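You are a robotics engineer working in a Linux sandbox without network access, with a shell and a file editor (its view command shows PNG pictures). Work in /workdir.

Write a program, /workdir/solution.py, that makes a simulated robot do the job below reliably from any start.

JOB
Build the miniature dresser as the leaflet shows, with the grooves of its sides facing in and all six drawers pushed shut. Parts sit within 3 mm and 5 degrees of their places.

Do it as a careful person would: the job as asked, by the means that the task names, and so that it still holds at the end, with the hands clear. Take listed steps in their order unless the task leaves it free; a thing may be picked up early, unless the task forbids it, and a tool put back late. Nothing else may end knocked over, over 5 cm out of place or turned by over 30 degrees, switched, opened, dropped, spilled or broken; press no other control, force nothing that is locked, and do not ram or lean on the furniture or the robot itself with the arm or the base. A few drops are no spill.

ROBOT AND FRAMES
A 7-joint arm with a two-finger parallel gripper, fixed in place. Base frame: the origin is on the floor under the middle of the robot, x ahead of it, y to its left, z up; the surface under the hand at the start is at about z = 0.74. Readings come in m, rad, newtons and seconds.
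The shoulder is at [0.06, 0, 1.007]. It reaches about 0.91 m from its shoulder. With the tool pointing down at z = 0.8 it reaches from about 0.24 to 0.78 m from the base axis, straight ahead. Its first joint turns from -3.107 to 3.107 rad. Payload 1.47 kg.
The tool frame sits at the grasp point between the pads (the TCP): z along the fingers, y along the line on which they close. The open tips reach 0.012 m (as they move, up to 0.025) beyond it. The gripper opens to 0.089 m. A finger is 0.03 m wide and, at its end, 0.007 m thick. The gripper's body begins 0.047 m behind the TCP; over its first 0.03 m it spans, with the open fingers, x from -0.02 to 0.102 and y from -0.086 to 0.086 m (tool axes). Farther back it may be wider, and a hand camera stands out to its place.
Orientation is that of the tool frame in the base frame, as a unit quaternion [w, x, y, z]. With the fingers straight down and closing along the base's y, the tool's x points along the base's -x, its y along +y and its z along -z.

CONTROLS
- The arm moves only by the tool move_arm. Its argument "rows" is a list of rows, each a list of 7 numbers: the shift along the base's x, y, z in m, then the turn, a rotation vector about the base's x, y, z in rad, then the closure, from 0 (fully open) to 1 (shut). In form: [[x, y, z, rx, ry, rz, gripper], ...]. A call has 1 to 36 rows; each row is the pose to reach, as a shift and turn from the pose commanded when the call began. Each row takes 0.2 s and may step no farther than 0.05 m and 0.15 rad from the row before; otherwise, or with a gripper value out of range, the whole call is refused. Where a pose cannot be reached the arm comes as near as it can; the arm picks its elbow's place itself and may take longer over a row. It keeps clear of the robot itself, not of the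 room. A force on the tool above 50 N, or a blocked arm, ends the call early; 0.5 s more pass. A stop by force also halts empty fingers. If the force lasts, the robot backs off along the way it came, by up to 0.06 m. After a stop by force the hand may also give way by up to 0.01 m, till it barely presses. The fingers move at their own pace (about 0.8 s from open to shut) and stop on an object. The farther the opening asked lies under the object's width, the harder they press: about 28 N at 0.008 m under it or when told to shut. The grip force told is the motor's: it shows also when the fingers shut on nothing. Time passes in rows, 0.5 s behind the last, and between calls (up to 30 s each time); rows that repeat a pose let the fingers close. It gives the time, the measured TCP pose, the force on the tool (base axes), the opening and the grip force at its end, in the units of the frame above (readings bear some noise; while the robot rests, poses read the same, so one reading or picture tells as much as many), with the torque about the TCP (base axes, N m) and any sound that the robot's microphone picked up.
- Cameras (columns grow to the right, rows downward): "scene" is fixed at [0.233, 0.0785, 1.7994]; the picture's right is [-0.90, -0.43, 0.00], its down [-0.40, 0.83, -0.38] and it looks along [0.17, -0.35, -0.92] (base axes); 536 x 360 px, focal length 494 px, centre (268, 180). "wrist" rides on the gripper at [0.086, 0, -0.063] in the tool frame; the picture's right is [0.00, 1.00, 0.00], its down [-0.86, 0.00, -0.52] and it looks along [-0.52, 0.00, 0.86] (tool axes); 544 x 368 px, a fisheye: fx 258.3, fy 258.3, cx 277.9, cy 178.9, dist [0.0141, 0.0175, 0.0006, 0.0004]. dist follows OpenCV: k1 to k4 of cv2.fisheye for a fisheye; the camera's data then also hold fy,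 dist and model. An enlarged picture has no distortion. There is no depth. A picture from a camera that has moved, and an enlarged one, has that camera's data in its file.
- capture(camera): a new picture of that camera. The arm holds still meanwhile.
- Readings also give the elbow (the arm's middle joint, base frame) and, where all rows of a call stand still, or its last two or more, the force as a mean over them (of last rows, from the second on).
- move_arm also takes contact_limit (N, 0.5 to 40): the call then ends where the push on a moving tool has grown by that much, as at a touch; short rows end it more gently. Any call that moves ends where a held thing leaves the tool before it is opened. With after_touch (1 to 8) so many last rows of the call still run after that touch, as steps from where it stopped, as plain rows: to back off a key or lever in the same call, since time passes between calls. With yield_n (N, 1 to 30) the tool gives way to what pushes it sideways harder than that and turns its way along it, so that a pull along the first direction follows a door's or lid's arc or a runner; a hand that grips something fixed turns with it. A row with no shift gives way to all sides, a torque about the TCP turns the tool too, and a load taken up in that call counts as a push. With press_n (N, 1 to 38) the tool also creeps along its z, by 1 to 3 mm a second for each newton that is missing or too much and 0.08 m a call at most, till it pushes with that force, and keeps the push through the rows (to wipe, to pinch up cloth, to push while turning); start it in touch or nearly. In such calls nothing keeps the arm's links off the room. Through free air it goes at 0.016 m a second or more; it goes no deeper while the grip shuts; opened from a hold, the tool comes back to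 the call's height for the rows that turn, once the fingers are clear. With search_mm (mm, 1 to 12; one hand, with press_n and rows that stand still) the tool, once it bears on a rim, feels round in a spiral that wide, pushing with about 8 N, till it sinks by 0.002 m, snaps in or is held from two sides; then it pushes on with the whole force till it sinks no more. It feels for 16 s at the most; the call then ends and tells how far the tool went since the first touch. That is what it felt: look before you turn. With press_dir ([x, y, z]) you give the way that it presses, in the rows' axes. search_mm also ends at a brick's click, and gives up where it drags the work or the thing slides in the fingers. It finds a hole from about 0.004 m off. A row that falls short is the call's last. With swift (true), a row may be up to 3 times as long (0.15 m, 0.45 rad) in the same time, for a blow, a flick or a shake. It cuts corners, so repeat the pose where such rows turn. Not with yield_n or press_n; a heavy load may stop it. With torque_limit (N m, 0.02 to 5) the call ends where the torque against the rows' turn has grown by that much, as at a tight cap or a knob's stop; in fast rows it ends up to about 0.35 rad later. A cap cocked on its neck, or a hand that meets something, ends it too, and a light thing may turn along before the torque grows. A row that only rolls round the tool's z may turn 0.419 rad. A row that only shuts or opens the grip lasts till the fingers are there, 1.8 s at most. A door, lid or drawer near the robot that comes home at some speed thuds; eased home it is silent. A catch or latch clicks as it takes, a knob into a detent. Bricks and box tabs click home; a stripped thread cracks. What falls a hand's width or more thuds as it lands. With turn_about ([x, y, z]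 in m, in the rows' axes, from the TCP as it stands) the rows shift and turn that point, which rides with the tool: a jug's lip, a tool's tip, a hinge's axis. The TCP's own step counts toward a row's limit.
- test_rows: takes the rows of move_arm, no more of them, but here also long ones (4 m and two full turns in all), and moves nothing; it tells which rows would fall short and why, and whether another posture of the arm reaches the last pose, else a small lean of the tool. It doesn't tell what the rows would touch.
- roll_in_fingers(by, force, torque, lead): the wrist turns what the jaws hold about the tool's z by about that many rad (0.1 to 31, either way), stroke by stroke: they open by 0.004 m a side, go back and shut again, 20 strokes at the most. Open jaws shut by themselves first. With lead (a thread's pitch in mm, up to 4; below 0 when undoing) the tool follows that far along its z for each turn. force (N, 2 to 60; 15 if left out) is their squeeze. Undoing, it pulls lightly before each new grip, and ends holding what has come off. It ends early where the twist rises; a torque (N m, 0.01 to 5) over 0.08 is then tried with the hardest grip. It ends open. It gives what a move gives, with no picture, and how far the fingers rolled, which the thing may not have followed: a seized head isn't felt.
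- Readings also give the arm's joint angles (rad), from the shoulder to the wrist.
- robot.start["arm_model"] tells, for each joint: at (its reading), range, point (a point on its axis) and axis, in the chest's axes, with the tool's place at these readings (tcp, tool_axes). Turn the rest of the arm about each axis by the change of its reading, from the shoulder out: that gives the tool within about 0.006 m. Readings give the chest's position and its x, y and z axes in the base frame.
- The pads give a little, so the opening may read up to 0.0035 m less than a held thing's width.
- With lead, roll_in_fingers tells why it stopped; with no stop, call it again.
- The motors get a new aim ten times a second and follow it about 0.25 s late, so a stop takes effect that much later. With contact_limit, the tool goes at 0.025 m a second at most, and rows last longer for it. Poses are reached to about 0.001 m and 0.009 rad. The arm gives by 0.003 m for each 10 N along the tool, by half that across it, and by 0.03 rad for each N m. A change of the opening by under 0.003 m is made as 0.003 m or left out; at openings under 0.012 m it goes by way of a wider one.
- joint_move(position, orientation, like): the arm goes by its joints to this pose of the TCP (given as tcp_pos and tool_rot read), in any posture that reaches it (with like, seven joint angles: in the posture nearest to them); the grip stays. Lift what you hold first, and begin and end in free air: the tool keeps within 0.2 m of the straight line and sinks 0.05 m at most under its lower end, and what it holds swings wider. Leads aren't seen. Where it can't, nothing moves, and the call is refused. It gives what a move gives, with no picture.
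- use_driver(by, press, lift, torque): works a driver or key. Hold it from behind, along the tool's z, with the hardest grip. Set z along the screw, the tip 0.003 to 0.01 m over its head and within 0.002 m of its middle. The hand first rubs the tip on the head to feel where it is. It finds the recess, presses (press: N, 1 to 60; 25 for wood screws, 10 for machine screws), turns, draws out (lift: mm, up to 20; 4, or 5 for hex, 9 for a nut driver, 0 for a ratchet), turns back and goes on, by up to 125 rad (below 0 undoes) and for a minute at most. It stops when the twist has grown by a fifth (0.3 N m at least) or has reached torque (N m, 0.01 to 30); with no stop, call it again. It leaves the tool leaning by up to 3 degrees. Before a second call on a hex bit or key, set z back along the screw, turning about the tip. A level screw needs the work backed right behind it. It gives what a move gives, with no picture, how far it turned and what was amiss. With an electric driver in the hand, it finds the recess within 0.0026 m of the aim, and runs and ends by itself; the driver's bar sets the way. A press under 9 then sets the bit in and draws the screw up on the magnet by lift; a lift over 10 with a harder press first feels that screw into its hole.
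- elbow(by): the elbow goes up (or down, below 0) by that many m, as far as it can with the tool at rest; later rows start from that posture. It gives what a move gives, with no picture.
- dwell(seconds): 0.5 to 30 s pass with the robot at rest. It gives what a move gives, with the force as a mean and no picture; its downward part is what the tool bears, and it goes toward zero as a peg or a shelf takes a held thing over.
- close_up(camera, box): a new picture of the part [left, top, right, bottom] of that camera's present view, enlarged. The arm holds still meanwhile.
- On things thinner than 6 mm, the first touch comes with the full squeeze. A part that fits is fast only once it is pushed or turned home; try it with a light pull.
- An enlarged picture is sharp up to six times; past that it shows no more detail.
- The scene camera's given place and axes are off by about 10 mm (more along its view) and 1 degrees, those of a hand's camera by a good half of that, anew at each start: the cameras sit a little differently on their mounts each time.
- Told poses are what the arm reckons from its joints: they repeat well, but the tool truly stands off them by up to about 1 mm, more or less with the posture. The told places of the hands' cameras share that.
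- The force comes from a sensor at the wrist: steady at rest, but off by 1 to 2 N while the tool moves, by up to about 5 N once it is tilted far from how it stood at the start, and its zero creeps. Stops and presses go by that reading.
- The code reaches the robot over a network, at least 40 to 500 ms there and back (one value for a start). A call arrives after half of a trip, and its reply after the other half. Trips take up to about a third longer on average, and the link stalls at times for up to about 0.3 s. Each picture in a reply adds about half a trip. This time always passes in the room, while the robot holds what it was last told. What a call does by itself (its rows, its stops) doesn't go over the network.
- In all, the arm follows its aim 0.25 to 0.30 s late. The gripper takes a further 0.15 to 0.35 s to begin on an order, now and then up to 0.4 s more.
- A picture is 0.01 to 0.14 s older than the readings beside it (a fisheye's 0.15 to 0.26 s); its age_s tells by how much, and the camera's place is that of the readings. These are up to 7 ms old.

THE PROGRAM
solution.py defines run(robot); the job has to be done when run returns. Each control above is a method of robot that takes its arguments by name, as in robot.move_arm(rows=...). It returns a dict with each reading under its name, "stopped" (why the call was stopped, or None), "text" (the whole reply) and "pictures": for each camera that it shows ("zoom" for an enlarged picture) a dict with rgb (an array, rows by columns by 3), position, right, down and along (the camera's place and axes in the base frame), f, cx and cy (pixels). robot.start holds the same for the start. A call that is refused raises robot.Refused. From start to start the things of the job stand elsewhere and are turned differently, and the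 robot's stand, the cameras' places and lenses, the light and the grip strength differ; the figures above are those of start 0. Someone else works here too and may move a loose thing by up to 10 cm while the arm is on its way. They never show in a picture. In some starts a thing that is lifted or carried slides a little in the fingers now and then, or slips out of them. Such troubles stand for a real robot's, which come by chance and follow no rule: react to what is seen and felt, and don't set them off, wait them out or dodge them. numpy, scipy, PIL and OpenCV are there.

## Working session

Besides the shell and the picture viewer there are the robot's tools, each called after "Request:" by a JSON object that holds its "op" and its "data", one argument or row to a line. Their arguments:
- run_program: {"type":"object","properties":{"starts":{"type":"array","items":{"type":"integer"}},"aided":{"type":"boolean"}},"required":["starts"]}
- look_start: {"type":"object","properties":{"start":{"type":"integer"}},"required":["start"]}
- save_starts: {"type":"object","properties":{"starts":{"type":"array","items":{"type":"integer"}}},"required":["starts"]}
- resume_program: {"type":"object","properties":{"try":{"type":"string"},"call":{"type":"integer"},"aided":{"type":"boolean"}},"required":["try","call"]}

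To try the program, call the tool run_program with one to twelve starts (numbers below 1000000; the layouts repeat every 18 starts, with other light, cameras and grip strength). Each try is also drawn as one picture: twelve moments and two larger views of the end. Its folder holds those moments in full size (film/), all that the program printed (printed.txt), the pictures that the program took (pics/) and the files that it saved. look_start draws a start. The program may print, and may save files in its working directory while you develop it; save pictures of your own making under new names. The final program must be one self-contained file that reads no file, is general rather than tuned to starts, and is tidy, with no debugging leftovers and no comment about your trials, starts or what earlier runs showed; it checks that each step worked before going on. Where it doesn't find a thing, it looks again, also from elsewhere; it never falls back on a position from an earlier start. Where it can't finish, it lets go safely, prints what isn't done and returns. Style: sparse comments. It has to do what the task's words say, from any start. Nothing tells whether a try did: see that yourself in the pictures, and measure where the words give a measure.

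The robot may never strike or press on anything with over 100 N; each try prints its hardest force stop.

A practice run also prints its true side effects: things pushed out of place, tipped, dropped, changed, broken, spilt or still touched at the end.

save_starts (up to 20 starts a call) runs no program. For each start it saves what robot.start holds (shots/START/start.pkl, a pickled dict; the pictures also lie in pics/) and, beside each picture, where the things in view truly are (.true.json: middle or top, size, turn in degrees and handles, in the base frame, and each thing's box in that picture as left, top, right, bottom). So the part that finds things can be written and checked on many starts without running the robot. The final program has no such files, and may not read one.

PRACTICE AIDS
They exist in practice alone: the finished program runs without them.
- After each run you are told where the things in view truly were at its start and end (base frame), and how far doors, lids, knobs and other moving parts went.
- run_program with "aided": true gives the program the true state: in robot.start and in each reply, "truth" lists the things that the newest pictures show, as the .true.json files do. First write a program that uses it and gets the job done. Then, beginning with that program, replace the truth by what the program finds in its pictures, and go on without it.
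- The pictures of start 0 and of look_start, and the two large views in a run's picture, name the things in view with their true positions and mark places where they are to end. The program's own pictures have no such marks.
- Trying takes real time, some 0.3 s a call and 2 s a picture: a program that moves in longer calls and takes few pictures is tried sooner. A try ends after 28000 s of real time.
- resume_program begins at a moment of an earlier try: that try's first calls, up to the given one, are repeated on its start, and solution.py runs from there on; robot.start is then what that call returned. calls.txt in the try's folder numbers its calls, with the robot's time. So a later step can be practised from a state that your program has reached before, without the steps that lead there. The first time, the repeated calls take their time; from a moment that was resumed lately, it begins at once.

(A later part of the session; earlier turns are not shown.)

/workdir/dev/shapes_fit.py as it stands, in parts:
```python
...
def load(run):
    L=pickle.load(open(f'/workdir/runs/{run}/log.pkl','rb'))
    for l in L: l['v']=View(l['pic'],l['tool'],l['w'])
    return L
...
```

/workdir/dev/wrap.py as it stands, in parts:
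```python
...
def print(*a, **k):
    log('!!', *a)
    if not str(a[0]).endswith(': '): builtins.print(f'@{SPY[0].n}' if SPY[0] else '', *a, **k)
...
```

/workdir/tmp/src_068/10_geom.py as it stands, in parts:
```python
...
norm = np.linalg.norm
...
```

Request:
{"op": "run_program", "data": {
  "starts": [154,155,156,157,158,159,160,161,162,163,164,165]
}}

```text
start 154: the program ran to its end; ended at 1248 s after 727 calls; force stops 0; side effects: none; picture: runs/068_start154/film.png
truly, at the start (base frame, m): dresser side middle [0.223, 0.506, 0.805], turned -45.0 degrees; dresser divider middle [0.177, 0.552, 0.805], turned -45.0 degrees; dresser side middle [0.131, 0.598, 0.805], turned 135.0 degrees; dresser back middle [0.2, 0.652, 0.8], turned -45.0 degrees; dresser top middle [0.132, 0.45, 0.762], turned -45.0 degrees; gallery rail middle [0.032, 0.576, 0.763], turned -45.0 degrees; drawer shelf middle [0.35, 0.23, 0.76], turned -45.0 degrees; drawer shelf middle [0.407, 0.173, 0.76], turned -45.0 degrees; drawer shelf middle [0.463, 0.117, 0.76], turned -45.0 degrees; drawer shelf middle [0.52, 0.06, 0.76], turned -45.0 degrees; miniature drawer middle [0.479, 0.369, 0.762], turned -77.0 degrees; miniature drawer middle [0.549, 0.239, 0.762], turned 73.0 degrees; miniature drawer middle [0.722, 0.232, 0.759], turned 130.0 degrees; miniature drawer middle [0.432, 0.25, 0.762], turned -37.0 degrees; miniature drawer middle [0.247, 0.239, 0.762], turned -65.0 degrees; miniature drawer middle [0.647, 0.174, 0.762], turned -165.0 degrees
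truly, at the end (base frame, m): dresser side middle [0.322, 0.481, 0.813], turned -45.0 degrees; dresser divider middle [0.365, 0.438, 0.813], turned -45.0 degrees; dresser side middle [0.409, 0.395, 0.813], turned 135.0 degrees; dresser top middle [0.367, 0.44, 0.863], turned -45.0 degrees; gallery rail middle [0.38, 0.453, 0.874], turned -45.0 degrees; drawer shelf middle [0.388, 0.417, 0.83], turned 135.0 degrees; drawer shelf middle [0.344, 0.46, 0.798], turned 135.0 degrees; drawer shelf middle [0.388, 0.417, 0.798], turned -45.0 degrees; drawer shelf middle [0.344, 0.461, 0.83], turned 135.0 degrees; miniature drawer middle [0.34, 0.457, 0.845], turned -45.0 degrees; miniature drawer middle [0.384, 0.413, 0.782], turned -45.0 degrees; miniature drawer middle [0.385, 0.415, 0.845], turned -44.0 degrees; miniature drawer middle [0.34, 0.457, 0.813], turned -44.0 degrees; miniature drawer middle [0.384, 0.413, 0.813], turned -45.0 degrees; miniature drawer middle [0.34, 0.457, 0.782], turned -45.0 degrees; dresser plinth middle [0.367, 0.44, 0.759], turned -45.0 degrees
lower right shelf: the arm was stopped on its way (stopped in row 4: the held thing left the tool; the commanded pose is now the measured one)
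The dresser is built and its drawers are shut.

start 155: the program ran to its end; ended at 1176 s after 654 calls; force stops 0; side effects: none; picture: runs/068_start155/film.png
truly, at the start (base frame, m): dresser side middle [0.223, 0.576, 0.805], turned -45.0 degrees; dresser divider middle [0.177, 0.622, 0.805], turned -45.0 degrees; dresser side middle [0.131, 0.668, 0.805], turned 135.0 degrees; dresser back middle [0.2, 0.723, 0.8], turned -45.0 degrees; dresser top middle [0.132, 0.521, 0.762], turned -45.0 degrees; gallery rail middle [0.032, 0.647, 0.763], turned -45.0 degrees; drawer shelf middle [0.35, 0.301, 0.76], turned -45.0 degrees; drawer shelf middle [0.407, 0.244, 0.76], turned -45.0 degrees; drawer shelf middle [0.463, 0.187, 0.76], turned -45.0 degrees; drawer shelf middle [0.52, 0.131, 0.76], turned -45.0 degrees; miniature drawer middle [0.487, 0.431, 0.762], turned 13.0 degrees; miniature drawer middle [0.608, 0.348, 0.762], turned 121.0 degrees; miniature drawer middle [0.729, 0.26, 0.76], turned 6.0 degrees; miniature drawer middle [0.223, 0.356, 0.762], turned -144.0 degrees; miniature drawer middle [0.503, 0.29, 0.762], turned -45.0 degrees; miniature drawer middle [0.653, 0.213, 0.762], turned 143.0 degrees
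truly, at the end (base frame, m): dresser side middle [0.323, 0.548, 0.813], turned -45.0 degrees; dresser divider middle [0.366, 0.505, 0.813], turned -45.0 degrees; dresser side middle [0.409, 0.461, 0.813], turned 135.0 degrees; dresser top middle [0.367, 0.506, 0.863], turned -45.0 degrees; gallery rail middle [0.381, 0.52, 0.874], turned -45.0 degrees; drawer shelf middle [0.388, 0.483, 0.798], turned 135.0 degrees; drawer shelf middle [0.344, 0.527, 0.83], turned 135.0 degrees; drawer shelf middle [0.344, 0.527, 0.798], turned 135.0 degrees; drawer shelf middle [0.388, 0.483, 0.83], turned 135.0 degrees; miniature drawer middle [0.384, 0.48, 0.782], turned -45.0 degrees; miniature drawer middle [0.341, 0.523, 0.845], turned -45.0 degrees; miniature drawer middle [0.384, 0.48, 0.845], turned -45.0 degrees; miniature drawer middle [0.341, 0.523, 0.782], turned -45.0 degrees; miniature drawer middle [0.384, 0.48, 0.813], turned -45.0 degrees; miniature drawer middle [0.34, 0.523, 0.813], turned -45.0 degrees; dresser plinth middle [0.368, 0.507, 0.759], turned -45.0 degrees
The dresser is built and its drawers are shut.

start 156: the program ran to its end; ended at 1131 s after 662 calls; force stops 0; side effects: none; picture: runs/068_start156/film.png
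truly, at the start (base frame, m): dresser side middle [0.187, 0.541, 0.805], turned -45.0 degrees; dresser divider middle [0.141, 0.587, 0.805], turned -45.0 degrees; dresser side middle [0.095, 0.633, 0.805], turned 135.0 degrees; dresser back middle [0.164, 0.687, 0.8], turned -45.0 degrees; dresser top middle [0.097, 0.486, 0.762], turned -45.0 degrees; gallery rail middle [-0.004, 0.612, 0.763], turned -45.0 degrees; drawer shelf middle [0.315, 0.265, 0.76], turned -45.0 degrees; drawer shelf middle [0.371, 0.209, 0.76], turned -45.0 degrees; drawer shelf middle [0.428, 0.152, 0.76], turned -45.0 degrees; drawer shelf middle [0.484, 0.095, 0.76], turned -45.0 degrees; miniature drawer middle [0.425, 0.258, 0.762], turned -168.0 degrees; miniature drawer middle [0.523, 0.292, 0.762], turned 119.0 degrees; miniature drawer middle [0.635, 0.316, 0.761], turned 168.0 degrees; miniature drawer middle [0.394, 0.364, 0.762], turned 50.0 degrees; miniature drawer middle [0.675, 0.218, 0.762], turned -158.0 degrees; miniature drawer middle [0.6, 0.178, 0.762], turned 117.0 degrees
truly, at the end (base frame, m): dresser side middle [0.288, 0.515, 0.813], turned -45.0 degrees; dresser divider middle [0.332, 0.472, 0.813], turned -45.0 degrees; dresser side middle [0.375, 0.429, 0.813], turned 135.0 degrees; dresser top middle [0.333, 0.473, 0.863], turned -45.0 degrees; gallery rail middle [0.347, 0.487, 0.874], turned -45.0 degrees; drawer shelf middle [0.31, 0.494, 0.83], turned 135.0 degrees; drawer shelf middle [0.354, 0.45, 0.798], turned 136.0 degrees; drawer shelf middle [0.355, 0.451, 0.83], turned 135.0 degrees; drawer shelf middle [0.31, 0.494, 0.798], turned 135.0 degrees; miniature drawer middle [0.351, 0.446, 0.782], turned -45.0 degrees; miniature drawer middle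 [0.306, 0.49, 0.845], turned -45.0 degrees; miniature drawer middle [0.35, 0.447, 0.845], turned -45.0 degrees; miniature drawer middle [0.351, 0.448, 0.813], turned -45.0 degrees; miniature drawer middle [0.307, 0.49, 0.782], turned -45.0 degrees; miniature drawer middle [0.307, 0.491, 0.813], turned -45.0 degrees; dresser plinth middle [0.334, 0.474, 0.759], turned -45.0 degrees
middle right drawer: the drawer isn't where it was
The dresser is built and its drawers are shut.

start 157: the program ran to its end; ended at 1169 s after 639 calls; force stops 0; side effects: none; picture: runs/068_start157/film.png
truly, at the start (base frame, m): dresser side middle [0.415, 0.2, 0.805], turned -90.0 degrees; dresser divider middle [0.415, 0.265, 0.805], turned -90.0 degrees; dresser side middle [0.415, 0.33, 0.805], turned 90.0 degrees; dresser back middle [0.502, 0.32, 0.8], turned -90.0 degrees; dresser top middle [0.312, 0.225, 0.762], turned -90.0 degrees; gallery rail middle [0.33, 0.385, 0.763], turned -90.0 degrees; drawer shelf middle [0.31, -0.085, 0.76], turned -90.0 degrees; drawer shelf middle [0.31, -0.165, 0.76], turned -90.0 degrees; drawer shelf middle [0.31, -0.245, 0.76], turned -90.0 degrees; drawer shelf middle [0.31, -0.325, 0.76], turned -90.0 degrees; miniature drawer middle [0.509, -0.095, 0.762], turned 12.0 degrees; miniature drawer middle [0.486, -0.187, 0.762], turned 83.0 degrees; miniature drawer middle [0.511, -0.354, 0.762], turned -42.0 degrees; miniature drawer middle [0.272, -0.004, 0.762], turned 178.0 degrees; miniature drawer middle [0.411, -0.2, 0.762], turned -90.0 degrees; miniature drawer middle [0.383, -0.349, 0.762], turned 75.0 degrees
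truly, at the end (base frame, m): dresser side middle [0.467, 0.112, 0.813], turned -90.0 degrees; dresser divider middle [0.467, 0.051, 0.813], turned -90.0 degrees; dresser side middle [0.466, -0.01, 0.813], turned 90.0 degrees; dresser back middle [0.493, 0.051, 0.807], turned -90.0 degrees; dresser top middle [0.469, 0.051, 0.863], turned -90.0 degrees; gallery rail middle [0.488, 0.051, 0.874], turned -90.0 degrees; drawer shelf middle [0.467, 0.02, 0.798], turned 90.0 degrees; drawer shelf middle [0.467, 0.082, 0.798], turned 90.0 degrees; drawer shelf middle [0.468, 0.082, 0.83], turned 90.0 degrees; drawer shelf middle [0.468, 0.02, 0.83], turned -90.0 degrees; miniature drawer middle [0.463, 0.082, 0.813], turned -90.0 degrees; miniature drawer middle [0.462, 0.082, 0.845], turned -90.0 degrees; miniature drawer middle [0.463, 0.02, 0.813], turned -90.0 degrees; miniature drawer middle [0.462, 0.02, 0.845], turned -90.0 degrees; miniature drawer middle [0.462, 0.082, 0.782], turned -90.0 degrees; miniature drawer middle [0.462, 0.02, 0.782], turned -90.0 degrees
The dresser is built and its drawers are shut.

start 158: the program ran to its end; ended at 1396 s after 647 calls; force stops 0; side effects: none; picture: runs/068_start158/film.png
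truly, at the start (base frame, m): dresser side middle [0.258, 0.541, 0.805], turned -45.0 degrees; dresser divider middle [0.212, 0.587, 0.805], turned -45.0 degrees; dresser side middle [0.166, 0.633, 0.805], turned 135.0 degrees; dresser back middle [0.235, 0.687, 0.8], turned -45.0 degrees; dresser top middle [0.168, 0.486, 0.762], turned -45.0 degrees; gallery rail middle [0.067, 0.612, 0.763], turned -45.0 degrees; drawer shelf middle [0.385, 0.265, 0.76], turned -45.0 degrees; drawer shelf middle [0.442, 0.209, 0.76], turned -45.0 degrees; drawer shelf middle [0.499, 0.152, 0.76], turned -45.0 degrees; drawer shelf middle [0.555, 0.095, 0.76], turned -45.0 degrees; miniature drawer middle [0.55, 0.371, 0.762], turned 147.0 degrees; miniature drawer middle [0.619, 0.31, 0.762], turned -125.0 degrees; miniature drawer middle [0.706, 0.172, 0.76], turned -8.0 degrees; miniature drawer middle [0.242, 0.316, 0.762], turned -40.0 degrees; miniature drawer middle [0.5, 0.3, 0.762], turned -100.0 degrees; miniature drawer middle [0.594, 0.218, 0.762], turned 180.0 degrees
truly, at the end (base frame, m): dresser side middle [0.364, 0.521, 0.813], turned -45.0 degrees; dresser divider middle [0.407, 0.478, 0.813], turned -45.0 degrees; dresser side middle [0.45, 0.434, 0.813], turned 135.0 degrees; dresser top middle [0.408, 0.479, 0.863], turned -45.0 degrees; gallery rail middle [0.422, 0.493, 0.874], turned -45.0 degrees; drawer shelf middle [0.429, 0.457, 0.83], turned 135.0 degrees; drawer shelf middle [0.385, 0.5, 0.83], turned 135.0 degrees; drawer shelf middle [0.429, 0.456, 0.798], turned 135.0 degrees; drawer shelf middle [0.385, 0.5, 0.798], turned 135.0 degrees; miniature drawer middle [0.426, 0.453, 0.845], turned -45.0 degrees; miniature drawer middle [0.426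, 0.453, 0.782], turned -45.0 degrees; miniature drawer middle [0.382, 0.497, 0.845], turned -45.0 degrees; miniature drawer middle [0.426, 0.453, 0.813], turned -45.0 degrees; miniature drawer middle [0.382, 0.496, 0.782], turned -44.0 degrees; miniature drawer middle [0.382, 0.497, 0.813], turned -44.0 degrees; dresser plinth middle [0.409, 0.48, 0.759], turned -45.0 degrees
The dresser is built and its drawers are shut.

start 159: the program ran to its end; ended at 1418 s after 814 calls; force stops 0; side effects: none; picture: runs/068_start159/film.png
truly, at the start (base frame, m): dresser side middle [0.329, 0.541, 0.805], turned -45.0 degrees; dresser divider middle [0.283, 0.587, 0.805], turned -45.0 degrees; dresser side middle [0.237, 0.633, 0.805], turned 135.0 degrees; dresser back middle [0.306, 0.687, 0.8], turned -45.0 degrees; dresser top middle [0.238, 0.486, 0.762], turned -45.0 degrees; gallery rail middle [0.138, 0.612, 0.763], turned -45.0 degrees; drawer shelf middle [0.456, 0.265, 0.76], turned -45.0 degrees; drawer shelf middle [0.513, 0.209, 0.76], turned -45.0 degrees; drawer shelf middle [0.569, 0.152, 0.76], turned -45.0 degrees; drawer shelf middle [0.626, 0.095, 0.76], turned -45.0 degrees; miniature drawer middle [0.628, 0.391, 0.762], turned 141.0 degrees; miniature drawer middle [0.512, 0.344, 0.762], turned -133.0 degrees; miniature drawer middle [0.775, 0.292, 0.762], turned -144.0 degrees; miniature drawer middle [0.321, 0.369, 0.762], turned -72.0 degrees; miniature drawer middle [0.602, 0.273, 0.762], turned -59.0 degrees; miniature drawer middle [0.737, 0.177, 0.762], turned 36.0 degrees
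truly, at the end (base frame, m): dresser side middle [0.428, 0.514, 0.813], turned -45.0 degrees; dresser divider middle [0.472, 0.471, 0.813], turned -45.0 degrees; dresser side middle [0.515, 0.428, 0.813], turned 135.0 degrees; dresser top middle [0.473, 0.472, 0.863], turned -45.0 degrees; gallery rail middle [0.487, 0.486, 0.874], turned -44.0 degrees; drawer shelf middle [0.494, 0.449, 0.798], turned 135.0 degrees; drawer shelf middle [0.45, 0.493, 0.798], turned 135.0 degrees; drawer shelf middle [0.449, 0.493, 0.83], turned 135.0 degrees; drawer shelf middle [0.494, 0.449, 0.83], turned -45.0 degrees; miniature drawer middle [0.491, 0.446, 0.813], turned -45.0 degrees; miniature drawer middle [0.491, 0.446, 0.845], turned -44.0 degrees; miniature drawer middle [0.446, 0.489, 0.845], turned -45.0 degrees; miniature drawer middle [0.491, 0.446, 0.782], turned -45.0 degrees; miniature drawer middle [0.446, 0.489, 0.782], turned -45.0 degrees; miniature drawer middle [0.447, 0.49, 0.813], turned -45.0 degrees; dresser plinth middle [0.474, 0.473, 0.759], turned -45.0 degrees
bottom right drawer: the arm didn't get there (stopped in row 6: the held thing left the tool; the commanded pose is now the measured one)
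middle left drawer: the arm was stopped on its way (stopped in row 20: the held thing left the tool; the commanded pose is now the measured one)
upper right drawer: the arm didn't get there (stopped in row 2: the held thing left the tool; the commanded pose is now the measured one)
rail: the arm was stopped on its way (stopped in row 10: the held thing left the tool; the commanded pose is now the measured one)
The dresser is built and its drawers are shut.

start 160: the program ran to its end; ended at 1172 s after 684 calls; force stops 0; side effects: none; picture: runs/068_start160/film.png
truly, at the start (base frame, m): dresser side middle [0.415, 0.2, 0.805], turned -90.0 degrees; dresser divider middle [0.415, 0.265, 0.805], turned -90.0 degrees; dresser side middle [0.415, 0.33, 0.805], turned 90.0 degrees; dresser back middle [0.502, 0.32, 0.8], turned -90.0 degrees; dresser top middle [0.312, 0.225, 0.762], turned -90.0 degrees; gallery rail middle [0.33, 0.385, 0.763], turned -90.0 degrees; drawer shelf middle [0.31, -0.085, 0.76], turned -90.0 degrees; drawer shelf middle [0.31, -0.165, 0.76], turned -90.0 degrees; drawer shelf middle [0.31, -0.245, 0.76], turned -90.0 degrees; drawer shelf middle [0.31, -0.325, 0.76], turned -90.0 degrees; miniature drawer middle [0.526, -0.137, 0.762], turned -21.0 degrees; miniature drawer middle [0.489, -0.22, 0.762], turned 170.0 degrees; miniature drawer middle [0.542, -0.336, 0.762], turned 105.0 degrees; miniature drawer middle [0.397, -0.084, 0.762], turned 31.0 degrees; miniature drawer middle [0.415, -0.188, 0.762], turned 83.0 degrees; miniature drawer middle [0.411, -0.29, 0.762], turned -90.0 degrees
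truly, at the end (base frame, m): dresser side middle [0.469, 0.112, 0.813], turned -90.0 degrees; dresser divider middle [0.469, 0.051, 0.813], turned -90.0 degrees; dresser side middle [0.469, -0.01, 0.813], turned 90.0 degrees; dresser back middle [0.497, 0.051, 0.807], turned -90.0 degrees; dresser top middle [0.471, 0.051, 0.863], turned -90.0 degrees; gallery rail middle [0.491, 0.052, 0.874], turned -90.0 degrees; drawer shelf middle [0.471, 0.021, 0.83], turned 90.0 degrees; drawer shelf middle [0.471, 0.082, 0.83], turned 90.0 degrees; drawer shelf middle [0.471, 0.021, 0.798], turned 90.0 degrees; drawer shelf middle [0.47, 0.082, 0.798], turned -90.0 degrees; miniature drawer middle [0.466, 0.02, 0.813], turned -90.0 degrees; miniature drawer middle [0.465, 0.083, 0.782], turned -90.0 degrees; miniature drawer middle [0.465, 0.02, 0.782], turned -90.0 degrees; miniature drawer middle [0.467, 0.02, 0.845], turned -90.0 degrees; miniature drawer middle [0.466, 0.083, 0.813], turned -90.0 degrees; miniature drawer middle [0.466, 0.082, 0.845], turned -90.0 degrees
middle right drawer: the drawer isn't where it was
upper right drawer: the arm was stopped on its way (stopped in row 16: the held thing left the tool; the commanded pose is now the measured one)
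The dresser is built and its drawers are shut.

start 161: the program ran to its end; ended at 1157 s after 632 calls; force stops 0; side effects: none; picture: runs/068_start161/film.png
truly, at the start (base frame, m): dresser side middle [0.187, 0.541, 0.805], turned -45.0 degrees; dresser divider middle [0.141, 0.587, 0.805], turned -45.0 degrees; dresser side middle [0.095, 0.633, 0.805], turned 135.0 degrees; dresser back middle [0.164, 0.688, 0.8], turned -45.0 degrees; dresser top middle [0.097, 0.486, 0.762], turned -45.0 degrees; gallery rail middle [-0.004, 0.612, 0.763], turned -45.0 degrees; drawer shelf middle [0.315, 0.265, 0.76], turned -45.0 degrees; drawer shelf middle [0.371, 0.209, 0.76], turned -45.0 degrees; drawer shelf middle [0.428, 0.152, 0.76], turned -45.0 degrees; drawer shelf middle [0.484, 0.095, 0.76], turned -45.0 degrees; miniature drawer middle [0.463, 0.436, 0.762], turned -57.0 degrees; miniature drawer middle [0.534, 0.322, 0.762], turned -45.0 degrees; miniature drawer middle [0.651, 0.257, 0.762], turned 180.0 degrees; miniature drawer middle [0.384, 0.35, 0.762], turned 85.0 degrees; miniature drawer middle [0.437, 0.248, 0.762], turned -25.0 degrees; miniature drawer middle [0.504, 0.18, 0.762], turned 31.0 degrees
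truly, at the end (base frame, m): dresser side middle [0.289, 0.516, 0.813], turned -45.0 degrees; dresser divider middle [0.333, 0.473, 0.813], turned -45.0 degrees; dresser side middle [0.376, 0.43, 0.813], turned 135.0 degrees; dresser top middle [0.334, 0.474, 0.863], turned -45.0 degrees; gallery rail middle [0.348, 0.488, 0.874], turned -45.0 degrees; drawer shelf middle [0.311, 0.495, 0.798], turned 135.0 degrees; drawer shelf middle [0.355, 0.451, 0.798], turned 135.0 degrees; drawer shelf middle [0.311, 0.495, 0.83], turned -45.0 degrees; drawer shelf middle [0.355, 0.451, 0.83], turned -45.0 degrees; miniature drawer middle [0.351, 0.448, 0.845], turned -46.0 degrees; miniature drawer middle [0.308, 0.492, 0.845], turned -45.0 degrees; miniature drawer middle [0.308, 0.492, 0.782], turned -45.0 degrees; miniature drawer middle [0.352, 0.448, 0.782], turned -45.0 degrees; miniature drawer middle [0.352, 0.448, 0.813], turned -45.0 degrees; miniature drawer middle [0.308, 0.492, 0.813], turned -45.0 degrees; dresser plinth middle [0.335, 0.475, 0.759], turned -45.0 degrees
The dresser is built and its drawers are shut.

start 162: the program ran to its end; ended at 1164 s after 661 calls; force stops 0; side effects: none; picture: runs/068_start162/film.png
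truly, at the start (base frame, m): dresser side middle [0.506, -0.152, 0.805], turned -135.0 degrees; dresser divider middle [0.552, -0.106, 0.805], turned -135.0 degrees; dresser side middle [0.597, -0.06, 0.805], turned 45.0 degrees; dresser back middle [0.652, -0.129, 0.8], turned -135.0 degrees; dresser top middle [0.45, -0.062, 0.762], turned -135.0 degrees; gallery rail middle [0.576, 0.039, 0.763], turned -135.0 degrees; drawer shelf middle [0.23, -0.279, 0.76], turned -135.0 degrees; drawer shelf middle [0.173, -0.336, 0.76], turned -135.0 degrees; drawer shelf middle [0.117, -0.392, 0.76], turned -135.0 degrees; drawer shelf middle [0.06, -0.449, 0.76], turned -135.0 degrees; miniature drawer middle [0.336, -0.493, 0.762], turned -139.0 degrees; miniature drawer middle [0.061, -0.344, 0.76], turned 50.0 degrees; miniature drawer middle [0.2, -0.603, 0.762], turned 15.0 degrees; miniature drawer middle [0.545, -0.204, 0.762], turned 136.0 degrees; miniature drawer middle [0.23, -0.419, 0.762], turned -150.0 degrees; miniature drawer middle [0.094, -0.533, 0.762], turned -85.0 degrees
truly, at the end (base frame, m): dresser side middle [0.48, -0.253, 0.813], turned -135.0 degrees; dresser divider middle [0.437, -0.295, 0.813], turned -135.0 degrees; dresser side middle [0.393, -0.338, 0.813], turned 45.0 degrees; dresser top middle [0.438, -0.297, 0.863], turned -135.0 degrees; gallery rail middle [0.452, -0.311, 0.874], turned -135.0 degrees; drawer shelf middle [0.459, -0.274, 0.83], turned 45.0 degrees; drawer shelf middle [0.415, -0.318, 0.83], turned 45.0 degrees; drawer shelf middle [0.415, -0.317, 0.798], turned 45.0 degrees; drawer shelf middle [0.459, -0.274, 0.798], turned -135.0 degrees; miniature drawer middle [0.411, -0.314, 0.845], turned -136.0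 degrees; miniature drawer middle [0.456, -0.271, 0.782], turned -136.0 degrees; miniature drawer middle [0.412, -0.314, 0.813], turned -136.0 degrees; miniature drawer middle [0.411, -0.314, 0.782], turned -136.0 degrees; miniature drawer middle [0.456, -0.27, 0.845], turned -136.0 degrees; miniature drawer middle [0.456, -0.271, 0.813], turned -135.0 degrees; dresser plinth middle [0.439, -0.297, 0.759], turned -135.0 degrees
upper left drawer: the drawer isn't where it was
The dresser is built and its drawers are shut.

start 163: the program ran to its end; ended at 1455 s after 715 calls; force stops 0; side effects: none; picture: runs/068_start163/film.png
truly, at the start (base frame, m): dresser side middle [0.223, 0.576, 0.805], turned -45.0 degrees; dresser divider middle [0.177, 0.622, 0.805], turned -45.0 degrees; dresser side middle [0.131, 0.668, 0.805], turned 135.0 degrees; dresser back middle [0.2, 0.723, 0.8], turned -45.0 degrees; dresser top middle [0.132, 0.521, 0.762], turned -45.0 degrees; gallery rail middle [0.032, 0.647, 0.763], turned -45.0 degrees; drawer shelf middle [0.35, 0.301, 0.76], turned -45.0 degrees; drawer shelf middle [0.407, 0.244, 0.76], turned -45.0 degrees; drawer shelf middle [0.463, 0.187, 0.76], turned -45.0 degrees; drawer shelf middle [0.52, 0.131, 0.76], turned -45.0 degrees; miniature drawer middle [0.625, 0.165, 0.761], turned 104.0 degrees; miniature drawer middle [0.582, 0.371, 0.762], turned -66.0 degrees; miniature drawer middle [0.676, 0.249, 0.762], turned -180.0 degrees; miniature drawer middle [0.438, 0.342, 0.762], turned 2.0 degrees; miniature drawer middle [0.276, 0.335, 0.762], turned 110.0 degrees; miniature drawer middle [0.542, 0.226, 0.762], turned -137.0 degrees
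truly, at the end (base frame, m): dresser side middle [0.325, 0.551, 0.813], turned -44.0 degrees; dresser divider middle [0.369, 0.508, 0.813], turned -44.0 degrees; dresser side middle [0.412, 0.466, 0.813], turned 136.0 degrees; dresser top middle [0.37, 0.51, 0.863], turned -44.0 degrees; gallery rail middle [0.383, 0.523, 0.874], turned -44.0 degrees; drawer shelf middle [0.391, 0.487, 0.83], turned 136.0 degrees; drawer shelf middle [0.391, 0.487, 0.798], turned 136.0 degrees; drawer shelf middle [0.347, 0.531, 0.798], turned 136.0 degrees; drawer shelf middle [0.347, 0.531, 0.83], turned 136.0 degrees; miniature drawer middle [0.388, 0.484, 0.845], turned -44.0 degrees; miniature drawer middle [0.388, 0.484, 0.782], turned -44.0 degrees; miniature drawer middle [0.344, 0.528, 0.813], turned -44.0 degrees; miniature drawer middle [0.344, 0.527, 0.845], turned -44.0 degrees; miniature drawer middle [0.388, 0.484, 0.813], turned -44.0 degrees; miniature drawer middle [0.344, 0.527, 0.782], turned -44.0 degrees; dresser plinth middle [0.371, 0.51, 0.759], turned -44.0 degrees
upper right drawer: the arm was stopped on its way (stopped in row 19: the held thing left the tool; the commanded pose is now the measured one)
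rail: the arm was stopped on its way (stopped in row 13: the held thing left the tool; the commanded pose is now the measured one)
The dresser is built and its drawers are shut.

start 164: the program ran to its end; ended at 1118 s after 634 calls; force stops 0; side effects: none; picture: runs/068_start164/film.png
truly, at the start (base frame, m): dresser side middle [0.415, 0.35, 0.805], turned -90.0 degrees; dresser divider middle [0.415, 0.415, 0.805], turned -90.0 degrees; dresser side middle [0.415, 0.48, 0.805], turned 90.0 degrees; dresser back middle [0.502, 0.47, 0.8], turned -90.0 degrees; dresser top middle [0.312, 0.375, 0.762], turned -90.0 degrees; gallery rail middle [0.33, 0.535, 0.763], turned -90.0 degrees; drawer shelf middle [0.31, 0.065, 0.76], turned -90.0 degrees; drawer shelf middle [0.31, -0.015, 0.76], turned -90.0 degrees; drawer shelf middle [0.31, -0.095, 0.76], turned -90.0 degrees; drawer shelf middle [0.31, -0.175, 0.76], turned -90.0 degrees; miniature drawer middle [0.518, 0.065, 0.762], turned -151.0 degrees; miniature drawer middle [0.262, 0.138, 0.762], turned 177.0 degrees; miniature drawer middle [0.576, -0.162, 0.76], turned -166.0 degrees; miniature drawer middle [0.413, -0.005, 0.762], turned -164.0 degrees; miniature drawer middle [0.432, -0.229, 0.76], turned -164.0 degrees; miniature drawer middle [0.399, -0.132, 0.762], turned 111.0 degrees
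truly, at the end (base frame, m): dresser side middle [0.468, 0.261, 0.813], turned -89.0 degrees; dresser divider middle [0.469, 0.2, 0.813], turned -89.0 degrees; dresser side middle [0.47, 0.139, 0.813], turned 91.0 degrees; dresser back middle [0.496, 0.2, 0.807], turned -89.0 degrees; dresser top middle [0.471, 0.2, 0.863], turned -89.0 degrees; gallery rail middle [0.49, 0.2, 0.874], turned -89.0 degrees; drawer shelf middle [0.47, 0.17, 0.83], turned 91.0 degrees; drawer shelf middle [0.47, 0.232, 0.83], turned 91.0 degrees; drawer shelf middle [0.47, 0.17, 0.798], turned 91.0 degrees; drawer shelf middle [0.469, 0.232, 0.798], turned 91.0 degrees; miniature drawer middle [0.466, 0.17, 0.845], turned -89.0 degrees; miniature drawer middle [0.465, 0.231, 0.845], turned -89.0 degrees; miniature drawer middle [0.466, 0.17, 0.782], turned -89.0 degrees; miniature drawer middle [0.465, 0.232, 0.813], turned -89.0 degrees; miniature drawer middle [0.465, 0.231, 0.782], turned -89.0 degrees; miniature drawer middle [0.466, 0.17, 0.813], turned -89.0 degrees
The dresser is built and its drawers are shut.

start 165: the program ran to its end; ended at 1340 s after 683 calls; force stops 0; side effects: none; picture: runs/068_start165/film.png
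truly, at the start (base frame, m): dresser side middle [0.117, 0.612, 0.805], turned -45.0 degrees; dresser divider middle [0.071, 0.658, 0.805], turned -45.0 degrees; dresser side middle [0.025, 0.704, 0.805], turned 135.0 degrees; dresser back middle [0.094, 0.758, 0.8], turned -45.0 degrees; dresser top middle [0.026, 0.556, 0.762], turned -45.0 degrees; gallery rail middle [-0.074, 0.682, 0.763], turned -45.0 degrees; drawer shelf middle [0.244, 0.336, 0.76], turned -45.0 degrees; drawer shelf middle [0.301, 0.279, 0.76], turned -45.0 degrees; drawer shelf middle [0.357, 0.223, 0.76], turned -45.0 degrees; drawer shelf middle [0.414, 0.166, 0.76], turned -45.0 degrees; miniature drawer middle [0.378, 0.476, 0.762], turned 28.0 degrees; miniature drawer middle [0.142, 0.395, 0.762], turned -156.0 degrees; miniature drawer middle [0.459, 0.387, 0.762], turned 20.0 degrees; miniature drawer middle [0.216, 0.256, 0.76], turned 33.0 degrees; miniature drawer middle [0.397, 0.326, 0.762], turned -45.0 degrees; miniature drawer middle [0.546, 0.238, 0.762], turned -20.0 degrees
truly, at the end (base frame, m): dresser side middle [0.218, 0.587, 0.813], turned -45.0 degrees; dresser divider middle [0.261, 0.543, 0.813], turned -45.0 degrees; dresser side middle [0.304, 0.5, 0.813], turned 135.0 degrees; dresser top middle [0.262, 0.545, 0.863], turned -45.0 degrees; gallery rail middle [0.276, 0.559, 0.874], turned -45.0 degrees; drawer shelf middle [0.284, 0.523, 0.83], turned 135.0 degrees; drawer shelf middle [0.24, 0.566, 0.83], turned 135.0 degrees; drawer shelf middle [0.283, 0.522, 0.798], turned 135.0 degrees; drawer shelf middle [0.24, 0.566, 0.798], turned 135.0 degrees; miniature drawer middle [0.237, 0.563, 0.782], turned -45.0 degrees; miniature drawer middle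 [0.28, 0.519, 0.782], turned -45.0 degrees; miniature drawer middle [0.28, 0.519, 0.813], turned -45.0 degrees; miniature drawer middle [0.28, 0.519, 0.845], turned -45.0 degrees; miniature drawer middle [0.237, 0.563, 0.845], turned -45.0 degrees; miniature drawer middle [0.236, 0.563, 0.813], turned -45.0 degrees; dresser plinth middle [0.263, 0.545, 0.759], turned -45.0 degrees
bottom left drawer: the drawer isn't where it was
upper right drawer: the fingers didn't get hold of the drawer
The dresser is built and its drawers are shut.
```

```bash
cd /workdir && for f in runs/068_start154/*; do [ -d $f ] && echo "dir $f $(ls $f | wc -l)" || echo "$f $(stat -c %s $f)"; done; ls runs/068_start154/film | head -30; grep -rl "truly" runs/068_start154 --include=*.txt --include=*.json 2>/dev/null | head
```

```text
runs/068_start154/calls.txt 14856
dir runs/068_start154/film 12
runs/068_start154/film.png 1575545
dir runs/068_start154/pics 314
runs/068_start154/printed.txt 190
runs/068_start154/solution.py 119776
00_0s.png
01_42s.png
02_74s.png
03_133s.png
04_220s.png
05_311s.png
06_386s.png
07_531s.png
08_734s.png
09_908s.png
10_1066s.png
11_1248s.png
```

View /workdir/runs/068_start159/film.png

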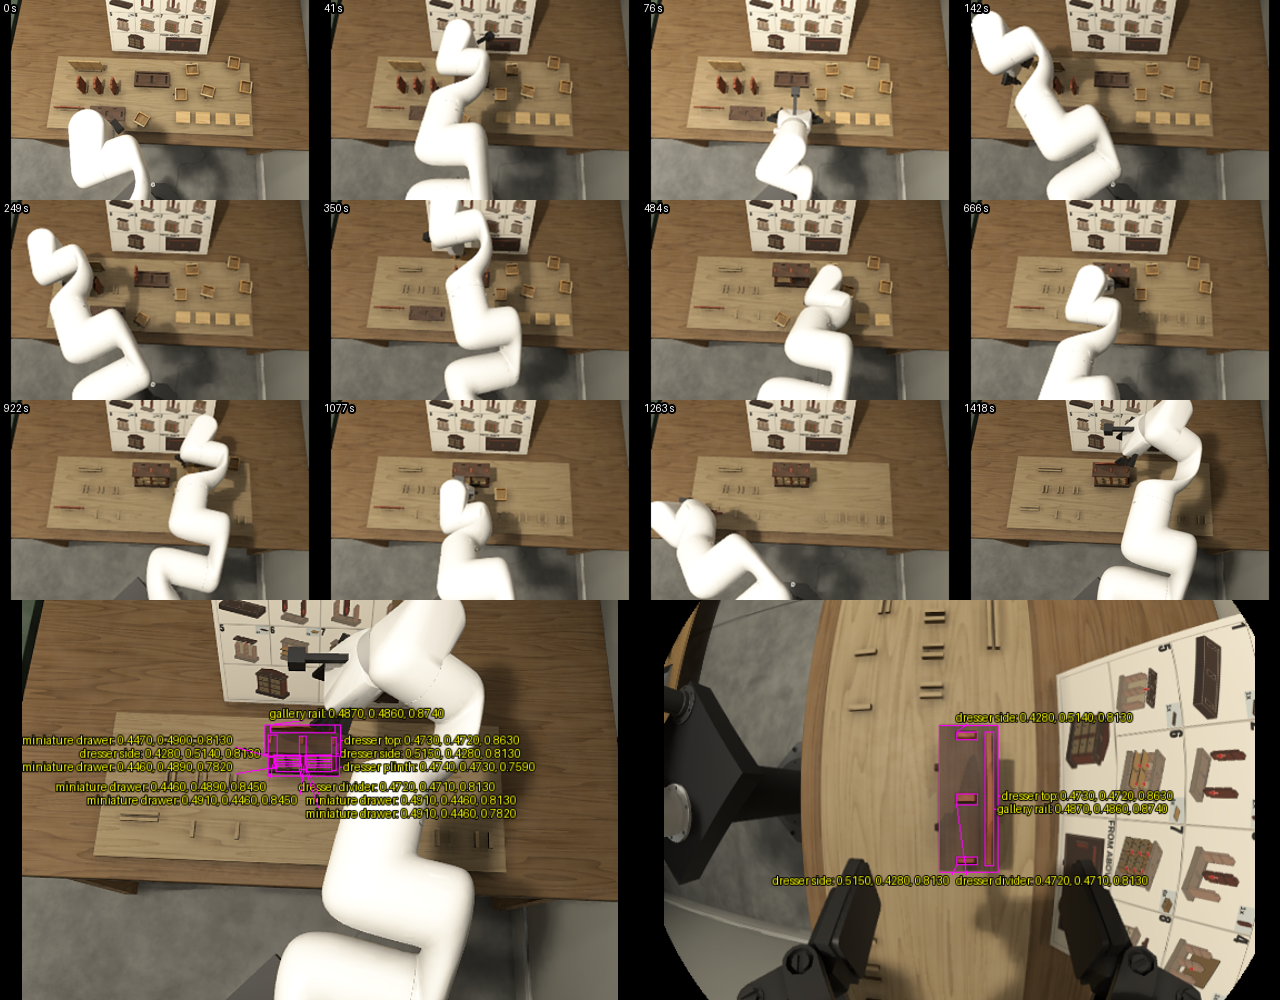

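```bash
cd /workdir && cat > tmp/check068.py <<'E'
import numpy as np
# left side, divider, right side, top, rail, [back] | shelves | drawers  (x y z in mm)
D={154:("322 481 365 438 409 395 367 440 380 453","388 417 344 460 388 417 344 461","340 457 384 413 385 415 340 457 384 413 340 457"),
155:("323 548 366 505 409 461 367 506 381 520","388 483 344 527 344 527 388 483","384 480 341 523 384 480 341 523 384 480 340 523"),
156:("288 515 332 472 375 429 333 473 347 487","310 494 354 450 355 451 310 494","351 446 306 490 350 447 351 448 307 490 307 491"),
157:("467 112 467 51 466 -10 469 51 488 51 493 51","467 20 467 82 468 82 468 20","463 82 462 82 463 20 462 20 462 82 462 20"),
158:("364 521 407 478 450 434 408 479 422 493","429 457 385 500 429 456 385 500","426 453 426 453 382 497 426 453 382 496 382 497"),
159:("428 514 472 471 515 428 473 472 487 486","494 449 450 493 449 493 494 449","491 446 491 446 446 489 491 446 446 489 447 490"),
160:("469 112 469 51 469 -10 471 51 491 52 497 51","471 21 471 82 471 21 470 82","466 20 465 83 465 20 467 20 466 83 466 82"),
161:("289 516 333 473 376 430 334 474 348 488","311 495 355 451 311 495 355 451","351 448 308 492 308 492 352 448 352 448 308 492"),
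162:("480 -253 437 -295 393 -338 438 -297 452 -311","459 -274 415 -318 415 -317 459 -274","411 -314 456 -271 412 -314 411 -314 456 -270 456 -271"),
163:("325 551 369 508 412 466 370 510 383 523","391 487 391 487 347 531 347 531","388 484 388 484 344 528 344 527 388 484 344 527"),
164:("468 261 469 200 470 139 471 200 490 200 496 200","470 170 470 232 470 170 469 232","466 170 465 231 466 170 465 232 465 231 466 170"),
165:("218 587 261 543 304 500 262 545 276 559","284 523 240 566 283 522 240 566","237 563 280 519 280 519 280 519 237 563 236 563")}
for s,rows in D.items():
    a,sh,dr=(np.array(r.split(),float).reshape(-1,2) for r in rows)
    o=a[:3].mean(0); x=a[2]-a[0]; x/=np.linalg.norm(x); R=np.array([x,[-x[1],x[0]]])
    f=lambda p:(p-o)@R.T
    want=np.array([(-61,0),(0,0),(61,0),(0,2),(0,21),(0,26.6)])[:len(a)]
    e=lambda p,y:np.c_[np.abs(f(p)[:,0])-31,f(p)[:,1]-y]
    print(s,'carcass %.1f'%np.linalg.norm(f(a)-want,axis=1).max(),'shelves %.1f'%np.linalg.norm(e(sh,0),axis=1).max(),'drawers %.1f'%np.linalg.norm(e(dr,-4.1),axis=1).max(),'out',np.round(-e(dr,-4.1)[:,1],1))
E
python3 tmp/check068.py
python3 - <<'E'
import cv2,glob,numpy as np
ims=[]
for s in range(154,166):
    fs=sorted((f for f in glob.glob(f'/workdir/runs/068_start{s}/pics/*.png') if f.count('.')==1),key=lambda f:int(f.split('/')[-1].split('_')[0]))
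    im=cv2.resize(cv2.imread(fs[-2]),(330,330),interpolation=cv2.INTER_AREA); im=(255*(im/255)**0.75).astype(np.uint8)
    cv2.putText(im,str(s),(4,20),0,0.7,(0,255,255),2); ims.append(im)
cv2.imwrite('/workdir/tmp/m.png',np.vstack([np.hstack(ims[i:i+4]) for i in (0,4,8)]))
E
```

```text
154 carcass 0.6 shelves 1.4 drawers 1.8 out [ 0.2  0.6 -1.6  0.2  0.6  0.2]
155 carcass 0.6 shelves 0.4 drawers 1.5 out [0.4 0.8 0.4 0.8 0.4 1.5]
156 carcass 0.6 shelves 1.5 drawers 1.3 out [ 0.8  1.1  0.8 -0.6  0.4 -0.3]
157 carcass 0.4 shelves 1.6 drawers 0.8 out [-0.2  0.8 -0.7  0.3  0.8  0.3]
158 carcass 0.6 shelves 1.4 drawers 0.9 out [-0.3 -0.3  0.1 -0.3  0.8  0.1]
159 carcass 0.6 shelves 0.7 drawers 1.1 out [ 0.1  0.1  1.1  0.1  1.1 -0.3]
160 carcass 1.4 shelves 2.2 drawers 2.1 out [-1.1 -0.1 -0.1 -2.1 -1.1 -1.1]
161 carcass 0.6 shelves 0.4 drawers 0.9 out [ 0.8 -0.3 -0.3  0.1  0.1 -0.3]
162 carcass 0.9 shelves 1.1 drawers 0.7 out [ 0.5 -0.2 -0.2  0.5  0.5 -0.2]
163 carcass 0.5 shelves 1.1 drawers 1.0 out [-0.2 -0.2 -0.9 -0.2 -0.2 -0.2]
164 carcass 0.6 shelves 1.8 drawers 1.2 out [-0.6 -0.6 -0.6 -0.6 -0.6 -0.6]
165 carcass 0.9 shelves 2.1 drawers 0.9 out [-0.9 -0.5 -0.5 -0.5 -0.9 -0.1]
```

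View /workdir/tmp/m.png

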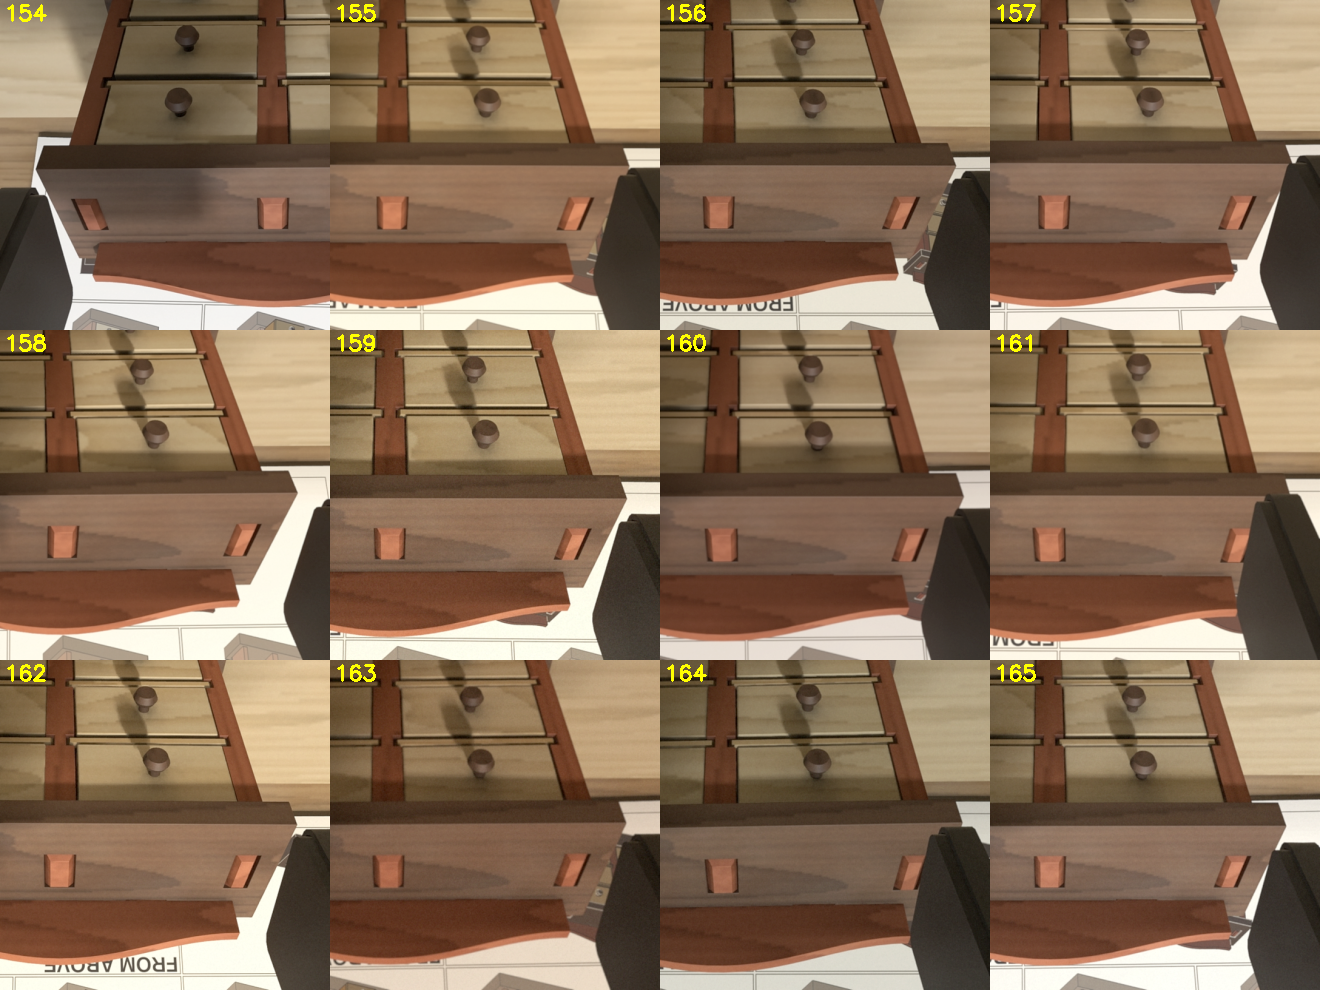

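```bash
cd /workdir && python3 - <<'E'
import cv2,glob,json,numpy as np
C={154:(367,440,-45),155:(368,507,-45),156:(334,474,-45),157:(469,51,-90),158:(409,480,-45),159:(474,473,-45),160:(471,51,-90),161:(335,475,-45),162:(439,-297,-135),163:(371,510,-44),164:(471,200,-89),165:(263,545,-45)}
ims=[]
for s,(x,y,a) in C.items():
    fs=sorted((f for f in glob.glob(f'/workdir/runs/068_start{s}/pics/*.png') if f.count('.')==1 and 'zoom' in f),key=lambda f:int(f.split('/')[-1].split('_')[0]))
    back=np.array([-np.sin(np.radians(a)),np.cos(np.radians(a))])
    best=[]
    for k,f in enumerate(fs[-14:]):
        d=json.load(open(f[:-4]+'.json')); p=np.array(d['position'])*1000
        best.append(((p[:2]-(x,y))@back,p[2],f))
    b,z,f=max(best); print(s,round(b),round(z),f.split('/')[-1])
    im=cv2.resize(cv2.imread(f),(330,330),interpolation=cv2.INTER_AREA); im=(255*(im/255)**0.7).astype(np.uint8)
    cv2.putText(im,str(s),(4,20),0,0.7,(0,255,255),2); ims.append(im)
cv2.imwrite('/workdir/tmp/m.png',np.vstack([np.hstack(ims[i:i+4]) for i in (0,4,8)]))
E
md5sum solution.py runs/068_start154/solution.py
```

```text
154 19 979 756_zoom.png
155 20 979 688_zoom.png
156 18 978 696_zoom.png
157 20 978 675_zoom.png
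158 19 979 682_zoom.png
159 18 978 851_zoom.png
160 22 978 719_zoom.png
161 20 977 669_zoom.png
162 20 980 694_zoom.png
163 21 978 752_zoom.png
164 22 979 668_zoom.png
165 21 979 720_zoom.png
fe9f9bbc7a935bdf26b6c25536974c47  solution.py
fe9f9bbc7a935bdf26b6c25536974c47  runs/068_start154/solution.py
```

View /workdir/tmp/m.png

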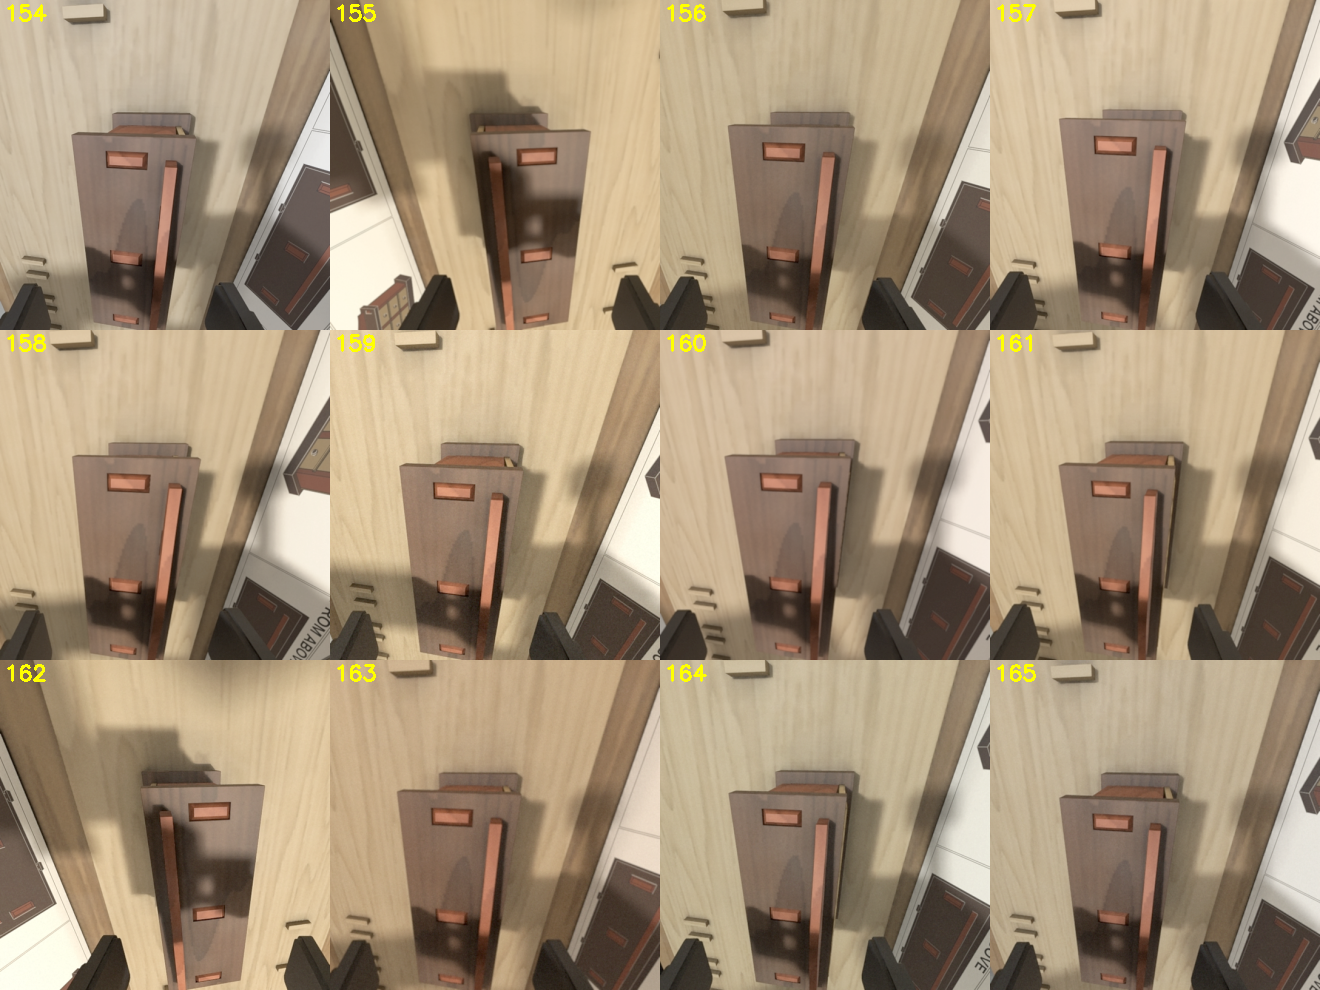

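```bash
cd /workdir && python3 - <<'E'
import cv2,glob,json,numpy as np
C={154:(367,440,-45),155:(368,507,-45),156:(334,474,-45),157:(469,51,-90),158:(409,480,-45),159:(474,473,-45),160:(471,51,-90),161:(335,475,-45),162:(439,-297,-135),163:(371,510,-44),164:(471,200,-89),165:(263,545,-45)}
ims=[]
for s,(x,y,a) in C.items():
    fs=sorted((f for f in glob.glob(f'/workdir/runs/068_start{s}/pics/*.png') if f.count('.')==1 and 'zoom' in f),key=lambda f:int(f.split('/')[-1].split('_')[0]))
    back=np.array([-np.sin(np.radians(a)),np.cos(np.radians(a))]); c=np.r_[np.array((x,y))+23.6*back,807]
    hits=[]
    for k,f in enumerate(fs[22:70]):
        d=json.load(open(f[:-4]+'.json')); p=np.array(d['position'])*1000
        ray=c-p; n=np.linalg.norm(ray)
        if abs(n-230)<9 and abs(ray[2]/n+np.cos(np.radians(43)))<0.04 and ray[:2]@back>130: hits.append(f)
    print(s,[h.split('/')[-1] for h in hits])
    im=cv2.resize(cv2.imread(hits[-1]),(330,330),interpolation=cv2.INTER_AREA)[::-1,::-1]; im=(255*(im/255)**0.75).astype(np.uint8).copy()
    cv2.putText(im,str(s),(4,20),0,0.7,(255,0,0),2); ims.append(im)
cv2.imwrite('/workdir/tmp/m.png',np.vstack([np.hstack(ims[i:i+4]) for i in (0,4,8)]))
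E
```

```text
154 ['246_zoom.png']
155 ['226_zoom.png', '229_zoom.png']
156 ['230_zoom.png']
157 ['239_zoom.png']
158 ['236_zoom.png', '239_zoom.png']
159 ['226_zoom.png']
160 ['243_zoom.png']
161 ['215_zoom.png', '218_zoom.png']
162 ['240_zoom.png']
163 ['252_zoom.png']
164 ['234_zoom.png']
165 ['226_zoom.png', '229_zoom.png']
```

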